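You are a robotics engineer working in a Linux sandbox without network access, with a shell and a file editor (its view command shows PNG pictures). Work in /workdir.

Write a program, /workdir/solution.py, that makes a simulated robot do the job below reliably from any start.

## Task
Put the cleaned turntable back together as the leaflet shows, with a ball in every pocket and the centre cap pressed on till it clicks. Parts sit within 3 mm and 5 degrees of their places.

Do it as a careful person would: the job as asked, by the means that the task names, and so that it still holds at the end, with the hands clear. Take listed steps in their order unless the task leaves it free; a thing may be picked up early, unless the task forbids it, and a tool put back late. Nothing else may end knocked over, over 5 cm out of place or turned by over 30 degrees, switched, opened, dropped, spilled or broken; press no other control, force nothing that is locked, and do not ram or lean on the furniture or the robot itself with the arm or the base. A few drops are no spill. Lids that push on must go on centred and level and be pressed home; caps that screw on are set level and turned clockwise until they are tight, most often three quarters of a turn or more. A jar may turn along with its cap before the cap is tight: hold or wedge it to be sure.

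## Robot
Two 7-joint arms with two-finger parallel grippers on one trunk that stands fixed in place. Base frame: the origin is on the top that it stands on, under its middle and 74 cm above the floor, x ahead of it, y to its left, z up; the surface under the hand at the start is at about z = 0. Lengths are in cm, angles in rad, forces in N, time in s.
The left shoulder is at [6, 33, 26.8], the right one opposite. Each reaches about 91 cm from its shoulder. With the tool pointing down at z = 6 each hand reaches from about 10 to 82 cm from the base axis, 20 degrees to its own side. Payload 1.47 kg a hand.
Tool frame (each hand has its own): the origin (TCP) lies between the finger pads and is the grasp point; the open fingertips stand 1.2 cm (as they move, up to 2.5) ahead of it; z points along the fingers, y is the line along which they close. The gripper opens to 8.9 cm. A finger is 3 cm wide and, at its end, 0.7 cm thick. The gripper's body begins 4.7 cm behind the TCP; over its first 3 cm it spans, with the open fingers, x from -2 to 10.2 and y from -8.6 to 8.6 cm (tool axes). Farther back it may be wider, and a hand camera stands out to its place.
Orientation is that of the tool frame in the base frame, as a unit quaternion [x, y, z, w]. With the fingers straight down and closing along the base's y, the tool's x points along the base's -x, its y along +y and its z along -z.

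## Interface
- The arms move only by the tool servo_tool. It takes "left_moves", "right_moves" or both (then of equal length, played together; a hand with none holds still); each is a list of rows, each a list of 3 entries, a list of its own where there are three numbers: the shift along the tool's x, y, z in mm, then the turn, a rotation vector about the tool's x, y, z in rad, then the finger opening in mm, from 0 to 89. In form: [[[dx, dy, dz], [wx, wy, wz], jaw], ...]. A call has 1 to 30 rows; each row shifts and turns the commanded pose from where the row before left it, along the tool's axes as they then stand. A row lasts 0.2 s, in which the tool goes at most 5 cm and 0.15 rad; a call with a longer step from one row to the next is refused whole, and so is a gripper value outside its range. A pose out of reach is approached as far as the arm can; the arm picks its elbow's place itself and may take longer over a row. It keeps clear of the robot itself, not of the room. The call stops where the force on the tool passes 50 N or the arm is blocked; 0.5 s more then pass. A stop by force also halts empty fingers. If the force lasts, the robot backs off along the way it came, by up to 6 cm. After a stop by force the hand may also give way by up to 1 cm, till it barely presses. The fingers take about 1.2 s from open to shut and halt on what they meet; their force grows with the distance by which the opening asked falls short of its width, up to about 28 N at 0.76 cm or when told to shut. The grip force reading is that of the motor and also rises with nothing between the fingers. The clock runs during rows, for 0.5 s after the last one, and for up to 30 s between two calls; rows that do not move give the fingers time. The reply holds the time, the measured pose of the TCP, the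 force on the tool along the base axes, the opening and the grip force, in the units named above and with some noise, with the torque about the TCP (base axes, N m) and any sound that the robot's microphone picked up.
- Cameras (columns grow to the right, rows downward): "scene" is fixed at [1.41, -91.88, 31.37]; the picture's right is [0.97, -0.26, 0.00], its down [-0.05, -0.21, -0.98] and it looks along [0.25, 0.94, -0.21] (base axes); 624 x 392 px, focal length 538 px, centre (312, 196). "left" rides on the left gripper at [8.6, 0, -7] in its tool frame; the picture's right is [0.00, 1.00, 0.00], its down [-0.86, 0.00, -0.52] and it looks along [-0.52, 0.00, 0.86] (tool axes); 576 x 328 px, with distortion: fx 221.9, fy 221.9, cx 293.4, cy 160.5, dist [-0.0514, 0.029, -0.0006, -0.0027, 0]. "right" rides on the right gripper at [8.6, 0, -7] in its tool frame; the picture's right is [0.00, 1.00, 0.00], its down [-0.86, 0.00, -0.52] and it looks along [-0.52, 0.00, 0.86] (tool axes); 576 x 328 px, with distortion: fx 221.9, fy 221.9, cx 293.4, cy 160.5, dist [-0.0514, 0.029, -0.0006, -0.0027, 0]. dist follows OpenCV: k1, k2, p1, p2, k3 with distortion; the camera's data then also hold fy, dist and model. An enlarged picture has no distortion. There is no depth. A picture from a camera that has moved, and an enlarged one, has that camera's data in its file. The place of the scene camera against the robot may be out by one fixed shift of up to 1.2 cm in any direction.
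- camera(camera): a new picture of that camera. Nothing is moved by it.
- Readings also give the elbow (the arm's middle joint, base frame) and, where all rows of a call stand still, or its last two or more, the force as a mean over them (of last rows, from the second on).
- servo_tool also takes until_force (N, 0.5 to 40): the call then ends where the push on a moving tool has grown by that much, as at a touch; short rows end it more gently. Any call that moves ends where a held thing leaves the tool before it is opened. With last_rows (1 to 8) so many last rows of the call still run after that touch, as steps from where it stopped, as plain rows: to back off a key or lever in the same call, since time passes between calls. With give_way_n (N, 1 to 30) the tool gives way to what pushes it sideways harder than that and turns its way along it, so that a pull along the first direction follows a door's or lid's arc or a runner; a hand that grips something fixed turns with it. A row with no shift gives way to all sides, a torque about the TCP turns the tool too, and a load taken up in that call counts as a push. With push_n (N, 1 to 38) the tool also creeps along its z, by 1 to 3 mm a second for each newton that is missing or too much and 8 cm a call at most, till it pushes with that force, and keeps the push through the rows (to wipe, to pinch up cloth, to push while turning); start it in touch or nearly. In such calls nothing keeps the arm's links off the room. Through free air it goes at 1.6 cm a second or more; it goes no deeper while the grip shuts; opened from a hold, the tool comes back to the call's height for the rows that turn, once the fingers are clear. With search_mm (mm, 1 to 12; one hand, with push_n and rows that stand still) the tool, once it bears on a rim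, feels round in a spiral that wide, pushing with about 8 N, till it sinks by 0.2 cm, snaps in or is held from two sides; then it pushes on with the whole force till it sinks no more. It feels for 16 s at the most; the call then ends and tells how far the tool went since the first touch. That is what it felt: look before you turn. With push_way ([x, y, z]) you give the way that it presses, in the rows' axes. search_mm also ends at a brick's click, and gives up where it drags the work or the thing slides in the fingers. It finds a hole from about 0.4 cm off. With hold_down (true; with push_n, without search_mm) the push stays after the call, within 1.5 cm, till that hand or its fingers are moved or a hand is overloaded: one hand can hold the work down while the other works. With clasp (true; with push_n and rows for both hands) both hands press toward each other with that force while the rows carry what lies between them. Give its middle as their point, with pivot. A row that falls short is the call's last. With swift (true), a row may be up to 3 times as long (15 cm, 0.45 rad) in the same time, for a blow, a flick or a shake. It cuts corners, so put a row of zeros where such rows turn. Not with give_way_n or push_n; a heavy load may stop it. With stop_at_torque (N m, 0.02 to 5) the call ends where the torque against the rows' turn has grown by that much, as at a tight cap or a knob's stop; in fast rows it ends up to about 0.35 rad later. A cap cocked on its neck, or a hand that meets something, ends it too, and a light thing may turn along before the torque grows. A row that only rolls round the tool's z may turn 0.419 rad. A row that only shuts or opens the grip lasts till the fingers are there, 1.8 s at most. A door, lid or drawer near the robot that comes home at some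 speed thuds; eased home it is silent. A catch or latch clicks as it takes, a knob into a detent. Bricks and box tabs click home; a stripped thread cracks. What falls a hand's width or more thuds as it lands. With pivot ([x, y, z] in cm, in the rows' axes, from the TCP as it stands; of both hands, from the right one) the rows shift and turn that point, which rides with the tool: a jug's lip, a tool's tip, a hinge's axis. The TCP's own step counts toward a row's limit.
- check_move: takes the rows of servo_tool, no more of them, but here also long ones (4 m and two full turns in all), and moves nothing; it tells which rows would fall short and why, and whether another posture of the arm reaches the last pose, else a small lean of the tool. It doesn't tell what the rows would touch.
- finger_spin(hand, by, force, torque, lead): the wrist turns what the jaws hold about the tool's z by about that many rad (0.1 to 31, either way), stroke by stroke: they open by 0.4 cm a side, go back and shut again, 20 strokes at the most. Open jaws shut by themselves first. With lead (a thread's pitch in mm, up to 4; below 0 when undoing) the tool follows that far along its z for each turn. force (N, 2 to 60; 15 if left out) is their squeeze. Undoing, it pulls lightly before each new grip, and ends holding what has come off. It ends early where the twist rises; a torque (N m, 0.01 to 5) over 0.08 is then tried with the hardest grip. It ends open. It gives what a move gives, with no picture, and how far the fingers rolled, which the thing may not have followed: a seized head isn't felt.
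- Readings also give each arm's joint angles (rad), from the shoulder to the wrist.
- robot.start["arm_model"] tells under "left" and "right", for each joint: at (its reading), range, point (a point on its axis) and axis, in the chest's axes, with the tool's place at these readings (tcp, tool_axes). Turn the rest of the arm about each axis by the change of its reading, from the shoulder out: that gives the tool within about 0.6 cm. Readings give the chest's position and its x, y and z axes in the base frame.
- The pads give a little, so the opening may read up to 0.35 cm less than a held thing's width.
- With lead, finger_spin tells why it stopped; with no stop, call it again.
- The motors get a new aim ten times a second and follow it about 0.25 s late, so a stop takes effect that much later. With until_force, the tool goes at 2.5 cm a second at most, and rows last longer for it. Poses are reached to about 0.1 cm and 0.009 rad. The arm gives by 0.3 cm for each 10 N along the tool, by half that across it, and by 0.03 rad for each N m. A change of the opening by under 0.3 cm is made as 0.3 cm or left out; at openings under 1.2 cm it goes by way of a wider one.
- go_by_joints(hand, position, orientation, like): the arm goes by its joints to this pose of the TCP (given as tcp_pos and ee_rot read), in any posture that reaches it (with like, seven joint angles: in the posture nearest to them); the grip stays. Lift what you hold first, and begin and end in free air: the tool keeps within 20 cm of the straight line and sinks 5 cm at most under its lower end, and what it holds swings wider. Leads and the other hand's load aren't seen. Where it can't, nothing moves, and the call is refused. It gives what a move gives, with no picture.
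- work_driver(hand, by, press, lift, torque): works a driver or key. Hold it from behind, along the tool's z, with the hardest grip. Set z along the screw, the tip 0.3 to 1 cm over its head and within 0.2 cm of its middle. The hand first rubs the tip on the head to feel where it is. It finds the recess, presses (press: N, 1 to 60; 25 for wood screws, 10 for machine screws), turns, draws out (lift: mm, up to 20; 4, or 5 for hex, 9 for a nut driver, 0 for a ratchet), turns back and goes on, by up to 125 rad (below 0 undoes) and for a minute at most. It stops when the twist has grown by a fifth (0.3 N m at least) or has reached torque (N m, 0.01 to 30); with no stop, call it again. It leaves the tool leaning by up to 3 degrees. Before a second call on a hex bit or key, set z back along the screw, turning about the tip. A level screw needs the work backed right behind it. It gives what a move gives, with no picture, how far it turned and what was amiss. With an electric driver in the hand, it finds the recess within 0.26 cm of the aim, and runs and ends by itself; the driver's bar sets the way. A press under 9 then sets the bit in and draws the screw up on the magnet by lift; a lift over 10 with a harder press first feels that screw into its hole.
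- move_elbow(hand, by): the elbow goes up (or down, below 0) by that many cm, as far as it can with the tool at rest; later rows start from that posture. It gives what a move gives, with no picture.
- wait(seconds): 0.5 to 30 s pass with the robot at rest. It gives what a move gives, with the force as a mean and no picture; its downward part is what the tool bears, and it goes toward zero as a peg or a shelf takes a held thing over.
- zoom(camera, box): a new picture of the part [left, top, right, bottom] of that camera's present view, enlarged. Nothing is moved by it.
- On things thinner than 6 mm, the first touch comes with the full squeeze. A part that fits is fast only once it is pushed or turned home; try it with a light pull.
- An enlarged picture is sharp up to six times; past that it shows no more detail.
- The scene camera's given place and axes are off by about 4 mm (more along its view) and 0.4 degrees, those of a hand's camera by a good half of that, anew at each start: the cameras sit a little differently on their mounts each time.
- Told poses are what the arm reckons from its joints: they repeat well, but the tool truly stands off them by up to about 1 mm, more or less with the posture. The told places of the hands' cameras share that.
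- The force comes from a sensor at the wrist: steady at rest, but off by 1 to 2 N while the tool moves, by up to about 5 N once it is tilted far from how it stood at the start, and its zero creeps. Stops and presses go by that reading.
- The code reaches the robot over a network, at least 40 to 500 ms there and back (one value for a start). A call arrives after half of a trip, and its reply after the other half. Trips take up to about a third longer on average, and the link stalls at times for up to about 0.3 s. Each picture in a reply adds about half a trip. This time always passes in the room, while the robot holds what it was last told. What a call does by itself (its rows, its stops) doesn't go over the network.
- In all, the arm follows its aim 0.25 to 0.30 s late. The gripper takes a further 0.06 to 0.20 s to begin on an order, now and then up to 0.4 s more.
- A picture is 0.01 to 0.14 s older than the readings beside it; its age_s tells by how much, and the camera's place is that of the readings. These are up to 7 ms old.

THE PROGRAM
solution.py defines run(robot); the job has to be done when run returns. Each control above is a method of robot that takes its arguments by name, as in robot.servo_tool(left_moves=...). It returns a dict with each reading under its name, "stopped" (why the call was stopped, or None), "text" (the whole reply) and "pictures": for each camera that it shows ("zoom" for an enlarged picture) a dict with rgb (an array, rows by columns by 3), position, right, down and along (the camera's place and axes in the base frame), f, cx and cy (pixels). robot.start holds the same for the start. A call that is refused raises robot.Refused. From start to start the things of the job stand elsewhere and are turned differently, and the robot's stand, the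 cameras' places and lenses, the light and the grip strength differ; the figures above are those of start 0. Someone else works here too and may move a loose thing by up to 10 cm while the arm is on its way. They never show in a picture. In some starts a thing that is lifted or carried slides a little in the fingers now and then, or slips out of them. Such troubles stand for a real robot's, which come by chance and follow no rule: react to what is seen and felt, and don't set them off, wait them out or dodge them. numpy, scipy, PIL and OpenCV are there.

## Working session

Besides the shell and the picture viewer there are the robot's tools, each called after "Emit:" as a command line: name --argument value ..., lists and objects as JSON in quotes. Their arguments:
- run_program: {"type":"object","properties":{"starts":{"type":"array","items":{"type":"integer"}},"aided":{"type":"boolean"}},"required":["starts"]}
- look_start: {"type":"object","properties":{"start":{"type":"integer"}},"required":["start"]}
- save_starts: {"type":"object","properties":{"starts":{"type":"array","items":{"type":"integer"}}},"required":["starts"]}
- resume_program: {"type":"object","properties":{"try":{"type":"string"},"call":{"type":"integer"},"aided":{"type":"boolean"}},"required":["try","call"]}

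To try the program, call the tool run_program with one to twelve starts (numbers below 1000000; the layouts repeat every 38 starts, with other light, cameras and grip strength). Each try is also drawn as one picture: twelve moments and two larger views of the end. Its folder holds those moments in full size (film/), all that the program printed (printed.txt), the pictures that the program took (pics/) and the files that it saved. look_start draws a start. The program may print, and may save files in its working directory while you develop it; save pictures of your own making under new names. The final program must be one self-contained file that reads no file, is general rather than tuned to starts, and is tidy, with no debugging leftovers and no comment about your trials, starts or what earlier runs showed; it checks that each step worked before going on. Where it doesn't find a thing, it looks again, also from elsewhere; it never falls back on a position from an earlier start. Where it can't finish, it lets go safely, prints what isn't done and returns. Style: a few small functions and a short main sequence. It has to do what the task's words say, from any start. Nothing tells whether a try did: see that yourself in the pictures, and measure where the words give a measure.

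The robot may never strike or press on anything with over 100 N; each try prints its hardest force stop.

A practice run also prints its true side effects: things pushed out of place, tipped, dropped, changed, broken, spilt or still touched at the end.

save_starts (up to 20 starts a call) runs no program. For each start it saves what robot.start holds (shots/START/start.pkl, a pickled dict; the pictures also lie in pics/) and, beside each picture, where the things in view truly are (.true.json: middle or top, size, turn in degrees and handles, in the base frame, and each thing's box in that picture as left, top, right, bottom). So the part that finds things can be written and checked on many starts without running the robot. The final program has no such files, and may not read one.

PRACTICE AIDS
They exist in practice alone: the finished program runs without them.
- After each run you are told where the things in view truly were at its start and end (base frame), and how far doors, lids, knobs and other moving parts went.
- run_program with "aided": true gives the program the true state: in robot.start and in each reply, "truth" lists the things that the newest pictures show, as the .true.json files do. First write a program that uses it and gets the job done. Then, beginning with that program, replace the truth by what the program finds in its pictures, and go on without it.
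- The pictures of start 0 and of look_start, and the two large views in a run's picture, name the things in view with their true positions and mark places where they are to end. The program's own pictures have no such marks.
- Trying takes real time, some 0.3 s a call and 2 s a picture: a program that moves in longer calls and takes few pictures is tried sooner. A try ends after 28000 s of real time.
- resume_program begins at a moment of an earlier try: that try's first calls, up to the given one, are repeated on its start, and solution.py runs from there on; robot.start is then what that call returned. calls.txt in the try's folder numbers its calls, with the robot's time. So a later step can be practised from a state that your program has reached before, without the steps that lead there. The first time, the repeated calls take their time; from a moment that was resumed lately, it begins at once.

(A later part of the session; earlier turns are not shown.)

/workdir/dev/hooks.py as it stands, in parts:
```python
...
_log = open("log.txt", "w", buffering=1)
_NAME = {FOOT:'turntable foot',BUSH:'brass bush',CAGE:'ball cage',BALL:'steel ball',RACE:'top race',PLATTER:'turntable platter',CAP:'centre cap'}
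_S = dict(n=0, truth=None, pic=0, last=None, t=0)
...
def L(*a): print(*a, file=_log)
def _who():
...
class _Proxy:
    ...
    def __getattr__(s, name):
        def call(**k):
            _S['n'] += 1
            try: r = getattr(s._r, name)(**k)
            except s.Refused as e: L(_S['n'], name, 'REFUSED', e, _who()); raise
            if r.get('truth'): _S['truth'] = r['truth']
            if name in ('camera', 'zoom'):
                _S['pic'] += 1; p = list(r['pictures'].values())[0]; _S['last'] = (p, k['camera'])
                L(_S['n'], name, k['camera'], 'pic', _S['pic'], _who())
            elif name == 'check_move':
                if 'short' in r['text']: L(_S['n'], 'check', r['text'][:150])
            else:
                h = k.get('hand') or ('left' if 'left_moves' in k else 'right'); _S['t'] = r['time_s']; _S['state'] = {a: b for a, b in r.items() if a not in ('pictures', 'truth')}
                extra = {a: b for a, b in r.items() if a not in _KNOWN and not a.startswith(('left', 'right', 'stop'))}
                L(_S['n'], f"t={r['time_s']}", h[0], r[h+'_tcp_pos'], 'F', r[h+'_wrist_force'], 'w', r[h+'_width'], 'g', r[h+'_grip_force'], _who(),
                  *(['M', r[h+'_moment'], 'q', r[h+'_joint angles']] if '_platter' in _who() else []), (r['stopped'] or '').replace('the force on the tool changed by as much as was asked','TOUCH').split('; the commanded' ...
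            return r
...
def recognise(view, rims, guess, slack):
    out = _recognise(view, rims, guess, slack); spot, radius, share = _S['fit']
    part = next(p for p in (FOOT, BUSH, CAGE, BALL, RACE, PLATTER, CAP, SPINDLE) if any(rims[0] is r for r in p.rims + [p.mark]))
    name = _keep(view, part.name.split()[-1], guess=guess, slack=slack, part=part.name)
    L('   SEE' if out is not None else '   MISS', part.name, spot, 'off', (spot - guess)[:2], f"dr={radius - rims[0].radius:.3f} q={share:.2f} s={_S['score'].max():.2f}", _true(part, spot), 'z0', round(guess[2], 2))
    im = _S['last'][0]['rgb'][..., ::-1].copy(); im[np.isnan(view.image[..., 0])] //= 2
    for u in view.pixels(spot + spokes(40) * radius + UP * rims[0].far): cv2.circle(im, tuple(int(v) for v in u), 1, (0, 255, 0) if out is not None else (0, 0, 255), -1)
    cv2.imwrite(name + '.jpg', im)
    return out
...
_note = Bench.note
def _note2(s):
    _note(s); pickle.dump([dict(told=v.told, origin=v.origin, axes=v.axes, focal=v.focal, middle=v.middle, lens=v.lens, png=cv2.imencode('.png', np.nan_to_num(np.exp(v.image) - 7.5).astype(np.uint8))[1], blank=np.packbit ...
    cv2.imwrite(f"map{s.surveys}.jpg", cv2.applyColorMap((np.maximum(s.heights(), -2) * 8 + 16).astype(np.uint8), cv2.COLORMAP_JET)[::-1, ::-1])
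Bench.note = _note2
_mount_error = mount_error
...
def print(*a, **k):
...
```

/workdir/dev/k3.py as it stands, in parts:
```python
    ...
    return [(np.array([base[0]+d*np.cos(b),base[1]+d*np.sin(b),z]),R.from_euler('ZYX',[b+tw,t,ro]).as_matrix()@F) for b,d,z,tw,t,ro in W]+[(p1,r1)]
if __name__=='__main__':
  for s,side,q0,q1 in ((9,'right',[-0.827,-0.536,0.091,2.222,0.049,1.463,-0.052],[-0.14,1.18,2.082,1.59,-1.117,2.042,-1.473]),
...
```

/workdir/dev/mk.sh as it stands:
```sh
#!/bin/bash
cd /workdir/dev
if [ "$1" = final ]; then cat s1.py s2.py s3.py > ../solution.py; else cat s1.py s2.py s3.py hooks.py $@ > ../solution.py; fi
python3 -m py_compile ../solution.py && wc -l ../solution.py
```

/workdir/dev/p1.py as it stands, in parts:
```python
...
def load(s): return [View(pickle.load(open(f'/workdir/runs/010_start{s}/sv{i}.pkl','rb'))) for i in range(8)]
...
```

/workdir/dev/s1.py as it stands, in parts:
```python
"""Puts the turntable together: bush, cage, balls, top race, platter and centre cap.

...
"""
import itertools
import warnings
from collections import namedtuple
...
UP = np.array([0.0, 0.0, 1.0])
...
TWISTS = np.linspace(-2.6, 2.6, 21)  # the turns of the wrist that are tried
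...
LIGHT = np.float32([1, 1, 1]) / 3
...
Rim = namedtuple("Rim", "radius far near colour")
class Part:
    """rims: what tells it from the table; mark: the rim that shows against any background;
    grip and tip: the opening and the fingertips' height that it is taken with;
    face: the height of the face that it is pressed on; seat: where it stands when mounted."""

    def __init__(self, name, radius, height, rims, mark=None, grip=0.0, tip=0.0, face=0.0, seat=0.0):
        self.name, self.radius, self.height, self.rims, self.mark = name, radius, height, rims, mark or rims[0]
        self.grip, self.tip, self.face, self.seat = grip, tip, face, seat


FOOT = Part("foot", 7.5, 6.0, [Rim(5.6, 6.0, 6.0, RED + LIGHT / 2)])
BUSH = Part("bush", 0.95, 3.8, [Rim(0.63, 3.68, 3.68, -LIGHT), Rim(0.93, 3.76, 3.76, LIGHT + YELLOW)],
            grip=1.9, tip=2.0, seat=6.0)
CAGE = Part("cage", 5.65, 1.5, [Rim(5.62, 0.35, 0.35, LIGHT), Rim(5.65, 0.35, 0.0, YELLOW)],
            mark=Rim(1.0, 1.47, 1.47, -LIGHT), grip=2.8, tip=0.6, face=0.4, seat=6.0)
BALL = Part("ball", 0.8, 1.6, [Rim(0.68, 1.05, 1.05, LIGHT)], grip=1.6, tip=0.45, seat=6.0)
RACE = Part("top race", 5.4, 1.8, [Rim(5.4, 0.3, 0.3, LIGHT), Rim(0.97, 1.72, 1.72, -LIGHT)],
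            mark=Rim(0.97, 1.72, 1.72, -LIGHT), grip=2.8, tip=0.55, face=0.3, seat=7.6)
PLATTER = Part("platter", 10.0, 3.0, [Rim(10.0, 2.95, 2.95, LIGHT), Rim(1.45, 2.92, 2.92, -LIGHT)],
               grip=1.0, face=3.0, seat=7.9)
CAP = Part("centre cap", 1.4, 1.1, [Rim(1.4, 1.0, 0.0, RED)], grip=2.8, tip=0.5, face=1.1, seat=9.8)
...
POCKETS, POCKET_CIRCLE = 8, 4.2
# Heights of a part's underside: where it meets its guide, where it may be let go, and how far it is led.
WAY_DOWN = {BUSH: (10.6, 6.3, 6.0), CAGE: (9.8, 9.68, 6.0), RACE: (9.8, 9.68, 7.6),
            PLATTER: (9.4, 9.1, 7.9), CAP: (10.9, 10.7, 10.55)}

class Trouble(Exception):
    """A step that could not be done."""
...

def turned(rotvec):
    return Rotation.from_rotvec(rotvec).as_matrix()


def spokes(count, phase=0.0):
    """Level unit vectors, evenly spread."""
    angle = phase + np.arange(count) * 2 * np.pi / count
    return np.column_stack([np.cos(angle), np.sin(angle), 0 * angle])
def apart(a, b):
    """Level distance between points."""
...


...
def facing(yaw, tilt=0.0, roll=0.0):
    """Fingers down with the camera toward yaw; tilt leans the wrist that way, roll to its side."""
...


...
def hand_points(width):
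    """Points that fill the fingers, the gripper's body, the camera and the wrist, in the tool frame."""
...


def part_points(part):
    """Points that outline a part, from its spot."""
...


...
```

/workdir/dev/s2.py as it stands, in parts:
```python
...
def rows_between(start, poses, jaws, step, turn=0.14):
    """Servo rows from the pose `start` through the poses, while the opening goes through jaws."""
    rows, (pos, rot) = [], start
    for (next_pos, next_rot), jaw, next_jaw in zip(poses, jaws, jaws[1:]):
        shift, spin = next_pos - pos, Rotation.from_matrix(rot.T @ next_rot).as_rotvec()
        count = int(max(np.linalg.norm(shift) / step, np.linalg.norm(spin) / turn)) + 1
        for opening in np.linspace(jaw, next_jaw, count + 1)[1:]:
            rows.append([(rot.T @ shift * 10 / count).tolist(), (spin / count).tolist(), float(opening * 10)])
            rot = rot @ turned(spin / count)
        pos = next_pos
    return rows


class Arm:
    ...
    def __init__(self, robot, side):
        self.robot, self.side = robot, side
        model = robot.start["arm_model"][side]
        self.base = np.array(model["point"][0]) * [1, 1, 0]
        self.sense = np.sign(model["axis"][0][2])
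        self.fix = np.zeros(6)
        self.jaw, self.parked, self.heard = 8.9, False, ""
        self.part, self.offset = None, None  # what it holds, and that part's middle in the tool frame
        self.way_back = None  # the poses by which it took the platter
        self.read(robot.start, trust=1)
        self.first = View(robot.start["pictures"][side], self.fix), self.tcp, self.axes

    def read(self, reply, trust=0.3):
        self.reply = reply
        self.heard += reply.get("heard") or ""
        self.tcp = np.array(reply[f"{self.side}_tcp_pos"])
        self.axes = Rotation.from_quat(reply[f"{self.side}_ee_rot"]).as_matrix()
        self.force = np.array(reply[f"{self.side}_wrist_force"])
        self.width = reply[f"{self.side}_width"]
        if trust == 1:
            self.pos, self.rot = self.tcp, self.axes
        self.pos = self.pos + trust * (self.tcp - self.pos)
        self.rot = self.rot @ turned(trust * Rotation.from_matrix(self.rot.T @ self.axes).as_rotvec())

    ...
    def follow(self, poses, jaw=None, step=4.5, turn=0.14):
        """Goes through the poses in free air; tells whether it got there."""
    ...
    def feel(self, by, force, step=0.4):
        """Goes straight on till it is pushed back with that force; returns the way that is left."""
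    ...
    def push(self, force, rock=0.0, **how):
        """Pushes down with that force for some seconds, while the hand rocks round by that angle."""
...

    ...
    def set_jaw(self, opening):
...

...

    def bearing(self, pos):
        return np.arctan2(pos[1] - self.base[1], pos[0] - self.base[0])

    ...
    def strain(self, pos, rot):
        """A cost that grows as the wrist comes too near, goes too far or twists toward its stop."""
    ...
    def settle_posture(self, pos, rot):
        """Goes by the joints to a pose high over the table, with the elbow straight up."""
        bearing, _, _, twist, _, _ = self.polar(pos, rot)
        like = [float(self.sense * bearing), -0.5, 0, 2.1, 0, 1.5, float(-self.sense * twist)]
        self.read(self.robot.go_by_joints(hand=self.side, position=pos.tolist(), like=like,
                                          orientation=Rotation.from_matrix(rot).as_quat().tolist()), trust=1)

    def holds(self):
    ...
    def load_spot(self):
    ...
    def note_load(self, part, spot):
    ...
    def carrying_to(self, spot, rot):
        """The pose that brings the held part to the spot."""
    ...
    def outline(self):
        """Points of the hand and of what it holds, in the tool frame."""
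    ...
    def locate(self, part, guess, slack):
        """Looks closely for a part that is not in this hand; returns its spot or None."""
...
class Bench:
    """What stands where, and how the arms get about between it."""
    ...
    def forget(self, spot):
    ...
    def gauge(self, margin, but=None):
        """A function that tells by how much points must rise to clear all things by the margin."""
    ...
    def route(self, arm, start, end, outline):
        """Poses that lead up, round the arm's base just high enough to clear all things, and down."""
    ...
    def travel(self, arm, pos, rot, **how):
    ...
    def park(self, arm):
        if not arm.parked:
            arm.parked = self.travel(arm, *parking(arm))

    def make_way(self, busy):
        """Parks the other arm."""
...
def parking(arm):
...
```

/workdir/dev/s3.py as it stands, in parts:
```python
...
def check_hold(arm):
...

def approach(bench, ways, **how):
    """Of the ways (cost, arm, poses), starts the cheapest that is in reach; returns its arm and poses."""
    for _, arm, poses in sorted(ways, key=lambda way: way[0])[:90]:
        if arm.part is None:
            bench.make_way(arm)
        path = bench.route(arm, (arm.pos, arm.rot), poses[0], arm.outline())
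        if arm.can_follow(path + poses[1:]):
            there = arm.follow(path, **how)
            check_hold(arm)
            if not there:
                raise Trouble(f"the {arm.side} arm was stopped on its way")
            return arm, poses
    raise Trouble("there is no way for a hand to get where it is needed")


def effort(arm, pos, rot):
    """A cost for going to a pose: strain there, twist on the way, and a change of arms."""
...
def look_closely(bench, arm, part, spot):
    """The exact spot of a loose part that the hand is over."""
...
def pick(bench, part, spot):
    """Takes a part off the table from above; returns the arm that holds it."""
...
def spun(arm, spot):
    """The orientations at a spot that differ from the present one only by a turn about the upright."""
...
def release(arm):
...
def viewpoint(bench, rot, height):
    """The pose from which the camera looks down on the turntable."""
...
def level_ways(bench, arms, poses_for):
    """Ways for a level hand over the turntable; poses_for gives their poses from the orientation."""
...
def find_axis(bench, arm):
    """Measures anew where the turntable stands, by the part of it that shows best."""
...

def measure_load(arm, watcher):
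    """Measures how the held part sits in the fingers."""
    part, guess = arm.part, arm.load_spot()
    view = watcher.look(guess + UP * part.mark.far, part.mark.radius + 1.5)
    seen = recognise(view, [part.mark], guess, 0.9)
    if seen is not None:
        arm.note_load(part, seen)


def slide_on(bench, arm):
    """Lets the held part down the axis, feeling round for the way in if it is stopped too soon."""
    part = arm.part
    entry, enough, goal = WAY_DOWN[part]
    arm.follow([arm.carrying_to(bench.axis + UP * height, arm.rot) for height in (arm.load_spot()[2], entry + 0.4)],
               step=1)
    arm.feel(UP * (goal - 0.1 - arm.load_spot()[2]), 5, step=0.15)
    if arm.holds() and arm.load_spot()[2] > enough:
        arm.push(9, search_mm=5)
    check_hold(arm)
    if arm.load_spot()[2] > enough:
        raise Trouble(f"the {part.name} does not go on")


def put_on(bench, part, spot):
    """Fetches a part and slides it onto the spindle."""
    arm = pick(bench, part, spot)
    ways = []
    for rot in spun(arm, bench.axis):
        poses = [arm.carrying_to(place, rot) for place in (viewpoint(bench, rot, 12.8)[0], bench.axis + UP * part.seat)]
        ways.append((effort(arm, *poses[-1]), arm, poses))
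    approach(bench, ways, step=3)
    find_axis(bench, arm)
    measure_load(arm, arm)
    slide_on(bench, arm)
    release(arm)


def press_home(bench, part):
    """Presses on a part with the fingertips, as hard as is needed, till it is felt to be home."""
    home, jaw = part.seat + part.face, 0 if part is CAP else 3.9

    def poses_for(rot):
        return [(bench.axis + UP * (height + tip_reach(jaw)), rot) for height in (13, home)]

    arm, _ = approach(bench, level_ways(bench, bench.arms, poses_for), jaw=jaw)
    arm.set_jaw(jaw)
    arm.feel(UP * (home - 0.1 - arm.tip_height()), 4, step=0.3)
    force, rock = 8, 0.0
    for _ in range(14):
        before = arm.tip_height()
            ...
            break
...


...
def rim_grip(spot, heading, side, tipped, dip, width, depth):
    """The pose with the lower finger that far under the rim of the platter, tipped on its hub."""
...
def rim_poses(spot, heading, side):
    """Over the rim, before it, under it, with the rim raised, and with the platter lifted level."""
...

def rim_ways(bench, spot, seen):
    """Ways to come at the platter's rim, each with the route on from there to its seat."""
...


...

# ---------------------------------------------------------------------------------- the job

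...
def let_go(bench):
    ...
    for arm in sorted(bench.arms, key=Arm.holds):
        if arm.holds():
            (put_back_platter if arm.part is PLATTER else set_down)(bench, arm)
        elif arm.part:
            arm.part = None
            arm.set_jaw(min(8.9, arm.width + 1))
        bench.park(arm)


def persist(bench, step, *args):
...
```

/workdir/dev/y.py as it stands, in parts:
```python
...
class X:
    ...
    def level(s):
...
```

```bash
cd /workdir/dev && cp s1.py s1_v2.py && cp s2.py s2_v2.py && cp s3.py s3_v2.py && python3 - <<'EOF'
import re
def sub(path, old, new, count=1):
    s = open(path).read()
    assert old in s, (path, old[:60])
    open(path, 'w').write(s.replace(old, new, count))

# ---- s1
sub('s1.py', '''def turned(rotvec):
    return Rotation.from_rotvec(rotvec).as_matrix()
''', '''def turned(rotvec):
    return cv2.Rodrigues(np.asarray(rotvec, float))[0]


def turn_of(matrix):
    return Rotation.from_matrix(matrix).as_rotvec()
''')
sub('s1.py', '''    """rims: what tells it from the table; mark: the rim that shows against any background;
    grip and tip: the opening and the fingertips' height that it is taken with;
    face: the height of the face that it is pressed on; seat: where it stands when mounted."""

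    def __init__(self, name, radius, height, rims, mark=None, grip=0.0, tip=0.0, face=0.0, seat=0.0):
        self.name, self.radius, self.height, self.rims, self.mark = name, radius, height, rims, mark or rims[0]
''', '''    """rims: what it is known by; grip and tip: the opening and the fingertips' height that it is taken with;
    face: the height of the face that it is pressed on; seat: where it stands when mounted."""

    def __init__(self, name, radius, height, rims, grip=0.0, tip=0.0, face=0.0, seat=0.0):
        self.name, self.radius, self.height, self.rims = name, radius, height, rims
''')
sub('s1.py', "mark=Rim(1.0, 1.47, 1.47, -LIGHT), grip", "grip")
sub('s1.py', "mark=Rim(0.97, 1.72, 1.72, -LIGHT), grip", "grip")
sub('s1.py', '''# Heights of a part's underside: where it meets its guide, where it may be let go, and how far it is led.
WAY_DOWN = {BUSH: (10.6, 6.3, 6.0), CAGE: (9.8, 9.68, 6.0), RACE: (9.8, 9.68, 7.6),
            PLATTER: (9.4, 9.1, 7.9), CAP: (10.9, 10.7, 10.55)}''',
'''# Heights of a part's underside: where it is surely on its guide, and how far it is led.
WAY_DOWN = {BUSH: (6.3, 6.0), CAGE: (9.68, 6.0), RACE: (9.68, 7.6), PLATTER: (9.1, 7.9), CAP: (10.7, 10.55)}''')

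# ---- s2
sub('s2.py', "Rotation.from_matrix(rot.T @ next_rot).as_rotvec()", "turn_of(rot.T @ next_rot)")
sub('s2.py', "Rotation.from_matrix(self.rot.T @ self.axes).as_rotvec()", "turn_of(self.rot.T @ self.axes)")
sub('s2.py', '''        model = robot.start["arm_model"][side]
        self.base = np.array(model["point"][0]) * [1, 1, 0]
        self.sense = np.sign(model["axis"][0][2])
''', '''        self.model = {key: np.array(value) for key, value in robot.start["arm_model"][side].items()}
        self.base = self.model["point"][0] * [1, 1, 0]
''')
sub('s2.py', '''        self.force = np.array(reply[f"{self.side}_wrist_force"])
''', '''        self.angles = np.array(reply[f"{self.side}_joint angles"])
''')
sub('s2.py', '''    def bearing(self, pos):''', '''    def joints(self, angles):
        """The joints' points and axes, and the tool's pose, at these joint angles."""
        model, pos, rot = self.model, np.array(self.robot.start["chest position"]), np.eye(3)
        points, axes = [], []
        for point, axis, turn in zip(model["point"], model["axis"], angles - model["at"]):
            points.append(pos + rot @ point)
            axes.append(rot @ axis)
            rot = rot @ turned(turn * axis)
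            pos = points[-1] - rot @ point
        return np.array(points), np.array(axes), pos + rot @ model["tcp"], rot @ model["tool_axes"].T

    def rehearse(self, poses):
        """The joint angles and the forearm's points along the poses, as the servo takes the least joint motion."""
        pos, rot, postures, forearm = self.pos, self.rot, [self.angles], []
        for shift, spin, _ in rows_between((pos, rot), poses, [0] * (len(poses) + 1), 3):
            pos, rot = pos + rot @ shift / 10, rot @ turned(spin)
            points, axes, tcp, tool = self.joints(postures[-1])
            rates = np.vstack([np.cross(axes, tcp - points).T / 100, axes.T])
            lag = np.concatenate([(pos - tcp) / 100, turn_of(rot @ tool.T)])
            postures.append(postures[-1] + rates.T @ np.linalg.solve(rates @ rates.T + 1e-4 * np.eye(6), lag))
            forearm.append(np.linspace(points[3], points[5], 6))
        return np.array(postures), np.vstack(forearm)

    def elbow_sags(self):
        return abs(np.sin(self.angles[1]) * np.sin(self.angles[2])) > 0.55

    def bearing(self, pos):''')
sub('s2.py', '''        like = [float(self.sense * bearing), -0.5, 0, 2.1, 0, 1.5, float(-self.sense * twist)]
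''', '''        sense = np.sign(self.model["axis"][0, 2])
        like = [float(sense * bearing), -0.5, 0, 2.1, 0, 1.5, float(-sense * twist)]
''')
sub('s2.py', '''        if not arm.parked:
            arm.parked = self.travel(arm, *parking(arm))
''', '''        if not arm.parked and self.travel(arm, *parking(arm)):
            if abs(arm.angles[2]) > 0.3:
                arm.settle_posture(*parking(arm))
            arm.parked = True
''')

# ---- s3
sub('s3.py', '''def approach(bench, ways, **how):
    """Of the ways (cost, arm, poses), starts the cheapest that is in reach; returns its arm and poses."""
    for _, arm, poses in sorted(ways, key=lambda way: way[0])[:90]:
        if arm.part is None:
            bench.make_way(arm)
''', '''def approach(bench, ways, alone=True, **how):
    """Of the ways (cost, arm, poses), starts the cheapest that is in reach; returns its arm and poses."""
    for _, arm, poses in sorted(ways, key=lambda way: way[0])[:90]:
        if alone and arm.part is None:
            bench.make_way(arm)
            if arm.elbow_sags():
                bench.park(arm)
''')
s = open('s3.py').read()
a = s.index('def measure_load'); b = s.index('def press_home')
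s = s[:a] + '''def slide_on(bench, arm):
    """Lets the held part down the axis, feeling round for the way in if it is stopped too soon."""
    part = arm.part
    enough, goal = WAY_DOWN[part]
    arm.follow([arm.carrying_to(bench.axis + UP * height, arm.rot) for height in (arm.load_spot()[2], 12)], step=1)
    arm.feel(UP * (goal - 0.1 - arm.load_spot()[2]), 5, step=0.15)
    check_hold(arm)
    if arm.load_spot()[2] > enough:
        arm.push(9, search_mm=5)
        check_hold(arm)
        if arm.load_spot()[2] > enough and "sank" not in (arm.reply["stopped"] or ""):
            arm.shift(UP * 2, step=1)
            raise Trouble(f"the {part.name} does not go on")


def put_on(bench, part, spot):
    """Fetches a part and slides it onto the spindle."""
    arm = pick(bench, part, spot)
    ways = []
    for rot in spun(arm, bench.axis):
        poses = [arm.carrying_to(place, rot) for place in (viewpoint(bench, rot, 12.8)[0], bench.axis + UP * part.seat)]
        ways.append((effort(arm, *poses[-1]), arm, poses))
    approach(bench, ways, step=3)
    find_axis(bench, arm)
    slide_on(bench, arm)
    release(arm)


''' + s[b:]
a = s.index('def rim_ways'); b = s.index('# ---------------------------------------------------------------------------------- the job')
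s = s[:a] + '''def carry_poses(bench, spot, heading, side, swing):
    """The platter's way from over its spot to over the spindle: low at first, swinging round evenly."""
    length = apart(spot, bench.axis)
    shares = np.linspace(0, 1, 9)[1:]
    heights = np.interp((1 - shares) * length, [19, 27], [12.5, 6.5])
    return [rim_grip(spot + (bench.axis - spot) * share + UP * height, heading + swing * share, side, 0, 0, 1.0, 3.5)
            for share, height in zip(shares, heights)]


def posture_cost(bench, arm, poses):
    """A cost for a way on which the forearm comes near things, or a joint near its stop or has to race."""
    postures, forearm = arm.rehearse(bench.route(arm, (arm.pos, arm.rot), poses[0], arm.outline()) + poses[1:])
    low, high = arm.model["range"].T
    spare = np.minimum(postures - low, high - postures).min()
    near = max(bench.gauge(7.5)(forearm), 10 - forearm[:, 2].min())
    return 5 * max(0, near) + 40 * max(0, 0.3 - spare) + 20 * max(0, abs(np.diff(postures, axis=0)).max() - 0.22)


def rim_ways(bench, arm, spot, seen):
    """Ways to come at the platter's rim, each with the way on from there to its seat."""
    crowding, hand, ways = bench.crowding(but=spot), hand_points(8.9), []
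    for side, heading in itertools.product((1, -1), np.arange(24) * np.pi / 12):
        poses = rim_poses(seen, heading, side)
        cost = sum(crowding(pos + hand @ rot.T) for pos, rot in poses[1:3]) + arm.strain(*poses[2])
        pos, rot = poses[-1]
        laden = np.vstack([hand_points(1.0), (seen + UP * 6.5 + part_points(PLATTER) - pos) @ rot])
        for swing in np.linspace(-2, 2, 9):
            carry = carry_poses(bench, seen, heading, side, swing)
            seated = carry[-1][0] - UP * 4.6, carry[-1][1]
            worst = max(crowding(pos + laden @ rot.T) + arm.strain(pos, rot) for pos, rot in carry[1::2])
            ways.append((cost + worst + abs(swing) / 3, poses + carry + [seated]))
    for cost, poses in sorted(ways, key=lambda way: way[0])[:90]:
        yield cost + posture_cost(bench, arm, poses), arm, poses


def pick_platter(bench, arm, spot):
    """Slides a finger under the platter's rim and pinches it; returns the poses that lead to the spindle."""
    ways = []
    for twist in TWISTS:
        rot = facing(arm.bearing(spot) + twist)
        pose = spot + UP * 22 + rot[:, 0] * 2, rot
        ways.append((effort(arm, *pose), arm, [pose]))
    approach(bench, ways, alone=False, jaw=8.9)
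    seen = look_closely(bench, arm, PLATTER, spot)
    _, poses = approach(bench, rim_ways(bench, arm, spot, seen), alone=False)
    _, before, under, raised, level, *carry = arm.way_back = poses[:-1]
    for pos, _ in (before, under):
        if arm.feel(pos - arm.pos, 6) > 0.4:
            raise Trouble("the finger met something on its way under the platter")
    arm.follow([raised], jaw=1.6, step=0.3, turn=0.01)
    arm.set_jaw(0)
    arm.part, arm.offset = PLATTER, (seen + UP * 8 - level[0]) @ level[1]
    check_hold(arm)
    bench.forget(spot)
    go(arm, [level], step=0.6, turn=0.04)
    return carry


def put_back_platter(_, arm):
    """Takes the platter back by the way it came."""
    over, before, under, raised, *carry = arm.way_back
    nearest = np.argmin([np.linalg.norm(pos - arm.pos) for pos, _ in carry])
    go(arm, carry[nearest::-1], step=2, turn=0.08)
    arm.follow([raised], step=0.4, turn=0.03)
    arm.part = None
    arm.set_jaw(1.6)
    arm.follow([under], jaw=8.9, step=0.3, turn=0.01)
    arm.follow([before, over], step=1)


def put_platter(bench, _, spot):
    """The hand on the platter's side brings it by its rim, while the other one watches from above."""
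    arm, watcher = bench.arms[::1 if spot[1] > bench.axis[1] else -1]
    approach(bench, level_ways(bench, [watcher], lambda rot: [(bench.axis + UP * 29 - rot[:, 0], rot)]), jaw=8.9)
    find_axis(bench, watcher)
    go(arm, pick_platter(bench, arm, spot), step=2, turn=0.08)
    seen = watcher.locate(PLATTER, arm.load_spot(), 2)
    if seen is None:
        raise Trouble("the platter is not seen over the spindle")
    arm.note_load(PLATTER, seen)
    slide_on(bench, arm)
    arm.set_jaw(3)
    arm.part = None
    arm.shift(-arm.rot[:, 2] * 6, step=1.5)


''' + s[b:]
s = s.replace('''def approach(bench''', '''def go(arm, poses, **how):
    there = arm.follow(poses, **how)
    check_hold(arm)
    if not there:
        raise Trouble(f"the {arm.side} arm was stopped on its way")


def approach(bench''')
s = s.replace('''            there = arm.follow(path, **how)
            check_hold(arm)
            if not there:
                raise Trouble(f"the {arm.side} arm was stopped on its way")
            return arm, poses''', '''            go(arm, path, **how)
            return arm, poses''')
s = s.replace('''        if arm.holds():
            (put_back_platter if arm.part is PLATTER else set_down)(bench, arm)
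        elif arm.part:
            arm.part = None
            arm.set_jaw(min(8.9, arm.width + 1))
        bench.park(arm)''', '''        if arm.holds():
            with contextlib.suppress(Trouble):
                (put_back_platter if arm.part is PLATTER else set_down)(bench, arm)
        if arm.holds():
            arm.feel(-UP * arm.load_spot()[2], 4)
        if arm.part:
            release(arm)
        bench.park(arm)''')
open('s3.py','w').write(s)
sub('s1.py', 'import itertools\n', 'import contextlib\nimport itertools\n')
sub('hooks.py', "p.rims + [p.mark]", "p.rims")
# log the held part's true place at every picture
sub('hooks.py', '''                L(_S['n'], name, k['camera'], 'pic', _S['pic'], _who())
''', '''                L(_S['n'], name, k['camera'], 'pic', _S['pic'], _who())
                for a in _S.get('arms', []):
                    if a.part and r.get('truth'):
                        T = [t for t in r['truth'] if t['name'] == _NAME[a.part]]
                        if T:
                            c = a.load_spot() + UP * a.part.height / 2; t = min(T, key=lambda t: np.linalg.norm(t['centre'] - c))
                            L('   HELD', a.part.name, 'true-est in tool axes', (t['centre'] - c) @ a.axes, 'tilt', t['tilt'], 'lean', round(a.axes[2, 0], 2))
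''')
sub('hooks.py', "    _note(s); pickle", "    _S['arms'] = s.arms; _note(s); pickle")
sub('hooks.py', "for p, v in s.loose])\n", "for p, v in s.loose])\n    if s.surveys > 1: L('   TRUTH', sorted(_S['all'].items()))\n")
sub('hooks.py', "            if r.get('truth'): _S['truth'] = r['truth']\n", """            if r.get('truth'): _S['truth'] = r['truth']
            if name == 'camera':
                if _S['n'] - _S.get('lastcam', 0) > 8: _S['all'] = {}
                _S['lastcam'] = _S['n']
                for t in r.get('truth') or []:
                    if t['name'] in _NAME.values(): _S['all'][t['name'].split()[-1] + str(tuple(t['centre']))] = t['tilt']
""")
EOF
./mk.sh; cat quick.py; grep -n "force" s2.py s3.py | grep "arm.force\|self.force"
```

```text
1136 ../solution.py

def _quick(robot, sides=('left','right')):
    """bench from the truth, without a survey"""
    warnings.simplefilter("ignore", RuntimeWarning)
    bench = Bench(robot)
    for arm in bench.arms: arm.shift(UP * (36 - arm.pos[2]))
    T = list(robot.start['truth'])
    for arm in sorted(bench.arms, key=lambda arm: -arm.pos[1] * np.sign(arm.base[1])):
        arm.settle_posture(*parking(arm)); arm.parked = True
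    for t in T:
        c = np.array(t['centre']) * [1, 1, 0]
        for part, name in _NAME.items():
            if name == t['name']:
                if part is FOOT: bench.axis = c
                else: bench.loose.append((part, c))
        if t['name'] == 'leaflet':
            g = bench.grid; bench.clutter = np.where((abs(g[..., 1] - c[1]) < 22) & (g[..., 0] > c[0] - 10.3), np.minimum(27, 1.5 + 1.4 * (g[..., 0] - c[0] + 10.3)), 0)
    for arm in bench.arms:
        if arm.side in sides: calibrate(bench, arm)
    bench.arms.sort(key=lambda a: a.side not in sides)
    for arm in bench.arms:
        if arm.side not in sides: arm.strain = lambda *a: 99
    return bench
```

```bash
cd /workdir/dev && cat > k4.py <<'EOF'
import pickle, glob, json, time, sys
exec(open('s1.py').read()+open('s2.py').read()+open('s3.py').read())
np.set_printoptions(precision=1, suppress=True, linewidth=200)
class Fake:
    def __init__(s, n): s.start = pickle.load(open(f'/workdir/shots/{n}/start.pkl','rb'))
def truth(n):
    T={}
    for f in glob.glob(f'/workdir/shots/{n}/**/*.true.json', recursive=True):
        d=json.load(open(f)); d=d if isinstance(d,list) else d.get('things') or d.get('truth')
        for t in d: T[t['name']]=np.array(t['centre'])*[1,1,0]
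    return T
def put(arm, poses):
    q,_=arm.rehearse(poses+poses[-1:]*3); arm.angles=q[-1]; arm.pos,arm.rot=arm.tcp,arm.axes=poses[-1]
def setup(n):
    b=Bench(Fake(n)); T=truth(n); b.axis=T['turntable foot']; b.mounted=[FOOT,BUSH,CAGE,RACE]
    b.loose=[(PLATTER,T['turntable platter'])]+([(CAP,T['centre cap'])] if 'centre cap' in T else [])
    g=b.grid; c=T['leaflet']; b.clutter=np.where((abs(g[...,1]-c[1])<22)&(g[...,0]>c[0]-10.3),np.minimum(27,1.5+1.4*(g[...,0]-c[0]+10.3)),0)
    b.clutter[(abs(g[...,0]-b.axis[0]+2)<9)&(g[...,1]>b.axis[1]+62)]=11
    for arm in b.arms:
        s=np.sign(arm.base[1]); arm.angles=np.array([-0.7 if s>0 else 0.7,-0.53,0,2.21,0,1.46,0])*[-np.sign(arm.model['axis'][0,2]),1,1,1,1,1,1]
        _,_,arm.pos,arm.rot=arm.joints(arm.angles); put(arm,[parking(arm)]); arm.jaw=8.9
    return b
if __name__=='__main__':
  for n in map(int,sys.argv[1:]):
    b=setup(n); arm=b.arms[0]; spot=b.loose[0][1]; t=time.time()
    ways=[]
    for twist in TWISTS:
        rot = facing(arm.bearing(spot) + twist); pose = spot + UP * 22 + rot[:, 0] * 2, rot; ways.append((effort(arm,*pose),pose))
    put(arm,b.route(arm,(arm.pos,arm.rot),min(ways,key=lambda w:w[0])[1],arm.outline()))
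    W=sorted(rim_ways(b,arm,spot,spot),key=lambda w:w[0]); c,_,P=W[0]
    q,fa=arm.rehearse(b.route(arm,(arm.pos,arm.rot),P[0],arm.outline())+P[1:])
    hd=lambda p: round(np.degrees(np.arctan2(p[1][1,2],p[1][0,2])))
    print(n,spot[:2],b.axis[:2],np.array([w[0] for w in W[:40:8]]),'post',round(posture_cost(b,arm,P),1),'head',hd(P[2]),hd(P[-1]),'minz',round(fa[:,2].min()),'dq',round(abs(np.diff(q,axis=0)).max(),2),round(time.time()-t),'s')
EOF
(python3 k4.py $(seq 0 2 37) > /tmp/a.txt 2>&1 &  python3 k4.py $(seq 1 2 37) > /tmp/b.txt 2>&1; wait); cat /tmp/a.txt /tmp/b.txt | sort -n
```

```text
0 [22.9 10.5] [ 33.6 -13. ] [0.6 1.9 3.3 3.9 4.6] post 0 head 30 1 minz 12 dq 0.1 6 s
1 [35.5 35.3] [33.6 -3. ] [ 0.7  3.3  6.1 12.  22.4] post 0 head -135 -106 minz 16 dq 0.17 6 s
2 [32.6 49.4] [28.6 12. ] [ 0.9  4.5  8.1 18.4 25. ] post 0 head -30 -87 minz 16 dq 0.2 6 s
3 [24.6 44.7] [33.6 17. ] [ 0.6  1.6  3.7  8.2 13.1] post 0 head -60 -89 minz 16 dq 0.2 6 s
4 [23.3 53.3] [33.6 17. ] [ 0.6  1.4  3.5  5.6 11.9] post 0 head -60 -89 minz 16 dq 0.18 6 s
5 [30.  42.3] [33.6  7. ] [ 0.7  2.8  8.6 15.9 23. ] post 0 head -135 -106 minz 16 dq 0.17 6 s
6 [21.   6.8] [ 33.6 -23. ] [0.6 1.7 3.3 4.  6.1] post 0 head 30 1 minz 12 dq 0.09 6 s
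7 [41.8 50.3] [33.6  7. ] [ 2.  24.6 39.5 56.4 80.9] post 1.0 head -15 -101 minz 16 dq 0.22 6 s
8 [39.3 58.7] [33.6 17. ] [ 1.  17.8 26.2 39.3 54.6] post 0 head -15 -101 minz 16 dq 0.17 6 s
9 [42.  42.9] [33.6  7. ] [ 0.9 19.1 26.3 37.8 53.3] post 0 head -30 -87 minz 16 dq 0.2 6 s
10 [28.5 27. ] [ 33.6 -13. ] [ 0.6  1.1  4.6 10.4 15.7] post 0 head 45 16 minz 12 dq 0.11 6 s
11 [19.6 48.2] [28.6 12. ] [ 0.9  2.4  4.3  6.6 12. ] post 0 head -150 -121 minz 16 dq 0.16 6 s
12 [29.9 58.6] [33.6 17. ] [ 0.8  3.8  8.4 24.9 28.2] post 0 head -30 -87 minz 16 dq 0.14 6 s
13 [36.7 53.3] [33.6 12. ] [ 1.  21.  30.4 38.8 48.6] post 0 head -15 -101 minz 16 dq 0.21 7 s
14 [46.5 35.5] [33.6 -3. ] [ 0.9  9.  23.8 28.7 35.9] post 0 head -105 -105 minz 15 dq 0.15 6 s
15 [40.9 45.1] [33.6  7. ] [ 0.8 19.  31.2 51.9 61.2] post 0 head -30 -87 minz 17 dq 0.19 6 s
16 [24.8 49. ] [33.6 12. ] [ 0.8  2.4  3.9  6.6 15.8] post 0 head -45 -102 minz 16 dq 0.22 6 s
17 [18.7 54.1] [33.6 17. ] [0.7 1.5 2.5 3.4 5.3] post 0.2 head -75 -75 minz 16 dq 0.23 6 s
18 [34.4 52.5] [33.6 12. ] [ 0.8 13.7 25.3 31.5 47.8] post 0 head -30 -87 minz 16 dq 0.16 6 s
19 [42.2 45.4] [33.6  7. ] [ 0.8 24.4 36.4 63.3 90.6] post 0 head -30 -87 minz 17 dq 0.18 6 s
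20 [21.1 11.5] [ 33.6 -13. ] [0.6 1.9 3.1 3.6 4.2] post 0 head -150 -121 minz 16 dq 0.14 6 s
21 [25.  44.4] [28.6  7. ] [ 0.7  2.7 10.2 16.1 20.2] post 0 head -135 -106 minz 16 dq 0.17 6 s
22 [23.1  7.5] [ 33.6 -23. ] [0.6 1.  3.3 3.8 4.2] post 0 head 30 1 minz 12 dq 0.1 6 s
23 [27.4 58. ] [33.6 17. ] [ 0.8  2.9  3.8  7.3 16.7] post 0 head -30 -87 minz 16 dq 0.14 6 s
24 [36.4 45.1] [23.6  7. ] [ 0.6 10.8 28.4 38.3 45.3] post 0 head -105 -105 minz 16 dq 0.17 6 s
25 [26.7 43.6] [33.6 12. ] [ 0.6  1.7  2.9 10.5 15.6] post 0 head -60 -89 minz 16 dq 0.16 6 s
26 [22.8 54.8] [33.6 17. ] [ 0.8  2.1  2.8  4.9 11.9] post 0 head -45 -74 minz 16 dq 0.2 7 s
27 [39.3 46. ] [33.6  7. ] [ 0.8 17.8 29.8 36.3 50.9] post 0 head -30 -87 minz 16 dq 0.19 6 s
28 [23.4 57.5] [23.6 17. ] [ 1.   2.3  3.5  5.9 12.3] post 0 head -30 -87 minz 16 dq 0.2 6 s
29 [40.6 54.9] [33.6 17. ] [ 0.8 25.3 31.7 45.3 72.2] post 0 head -30 -87 minz 16 dq 0.15 6 s
30 [28.9 48.4] [23.6  7. ] [ 0.7  3.   8.  18.7 27.6] post 0 head -120 -120 minz 16 dq 0.18 6 s
31 [30.5 53.5] [33.6 17. ] [ 0.8  3.8 11.8 18.4 26.2] post 0 head -45 -102 minz 16 dq 0.14 6 s
32 [39.3 50.6] [28.6 12. ] [ 0.9 22.9 29.7 38.7 49.2] post 0 head -30 -87 minz 16 dq 0.16 6 s
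33 [34.7 58.8] [33.6 17. ] [ 1.  20.9 29.7 37.5 58.3] post 0 head -15 -101 minz 16 dq 0.17 6 s
34 [21.9 54. ] [33.6 17. ] [ 0.6  1.4  2.7  4.8 10.4] post 0 head -60 -89 minz 16 dq 0.19 6 s
35 [27.5 41.2] [33.6  2. ] [ 0.7  2.9  5.2 11.3 19.8] post 0 head -150 -121 minz 16 dq 0.17 6 s
36 [28.6 55.7] [33.6 17. ] [ 0.8  3.5  6.   7.5 22.8] post 0 head -30 -87 minz 16 dq 0.15 6 s
37 [22.1  4.8] [ 33.6 -23. ] [0.6 1.  3.4 4.  6.3] post 0 head 30 1 minz 12 dq 0.1 6 s
```

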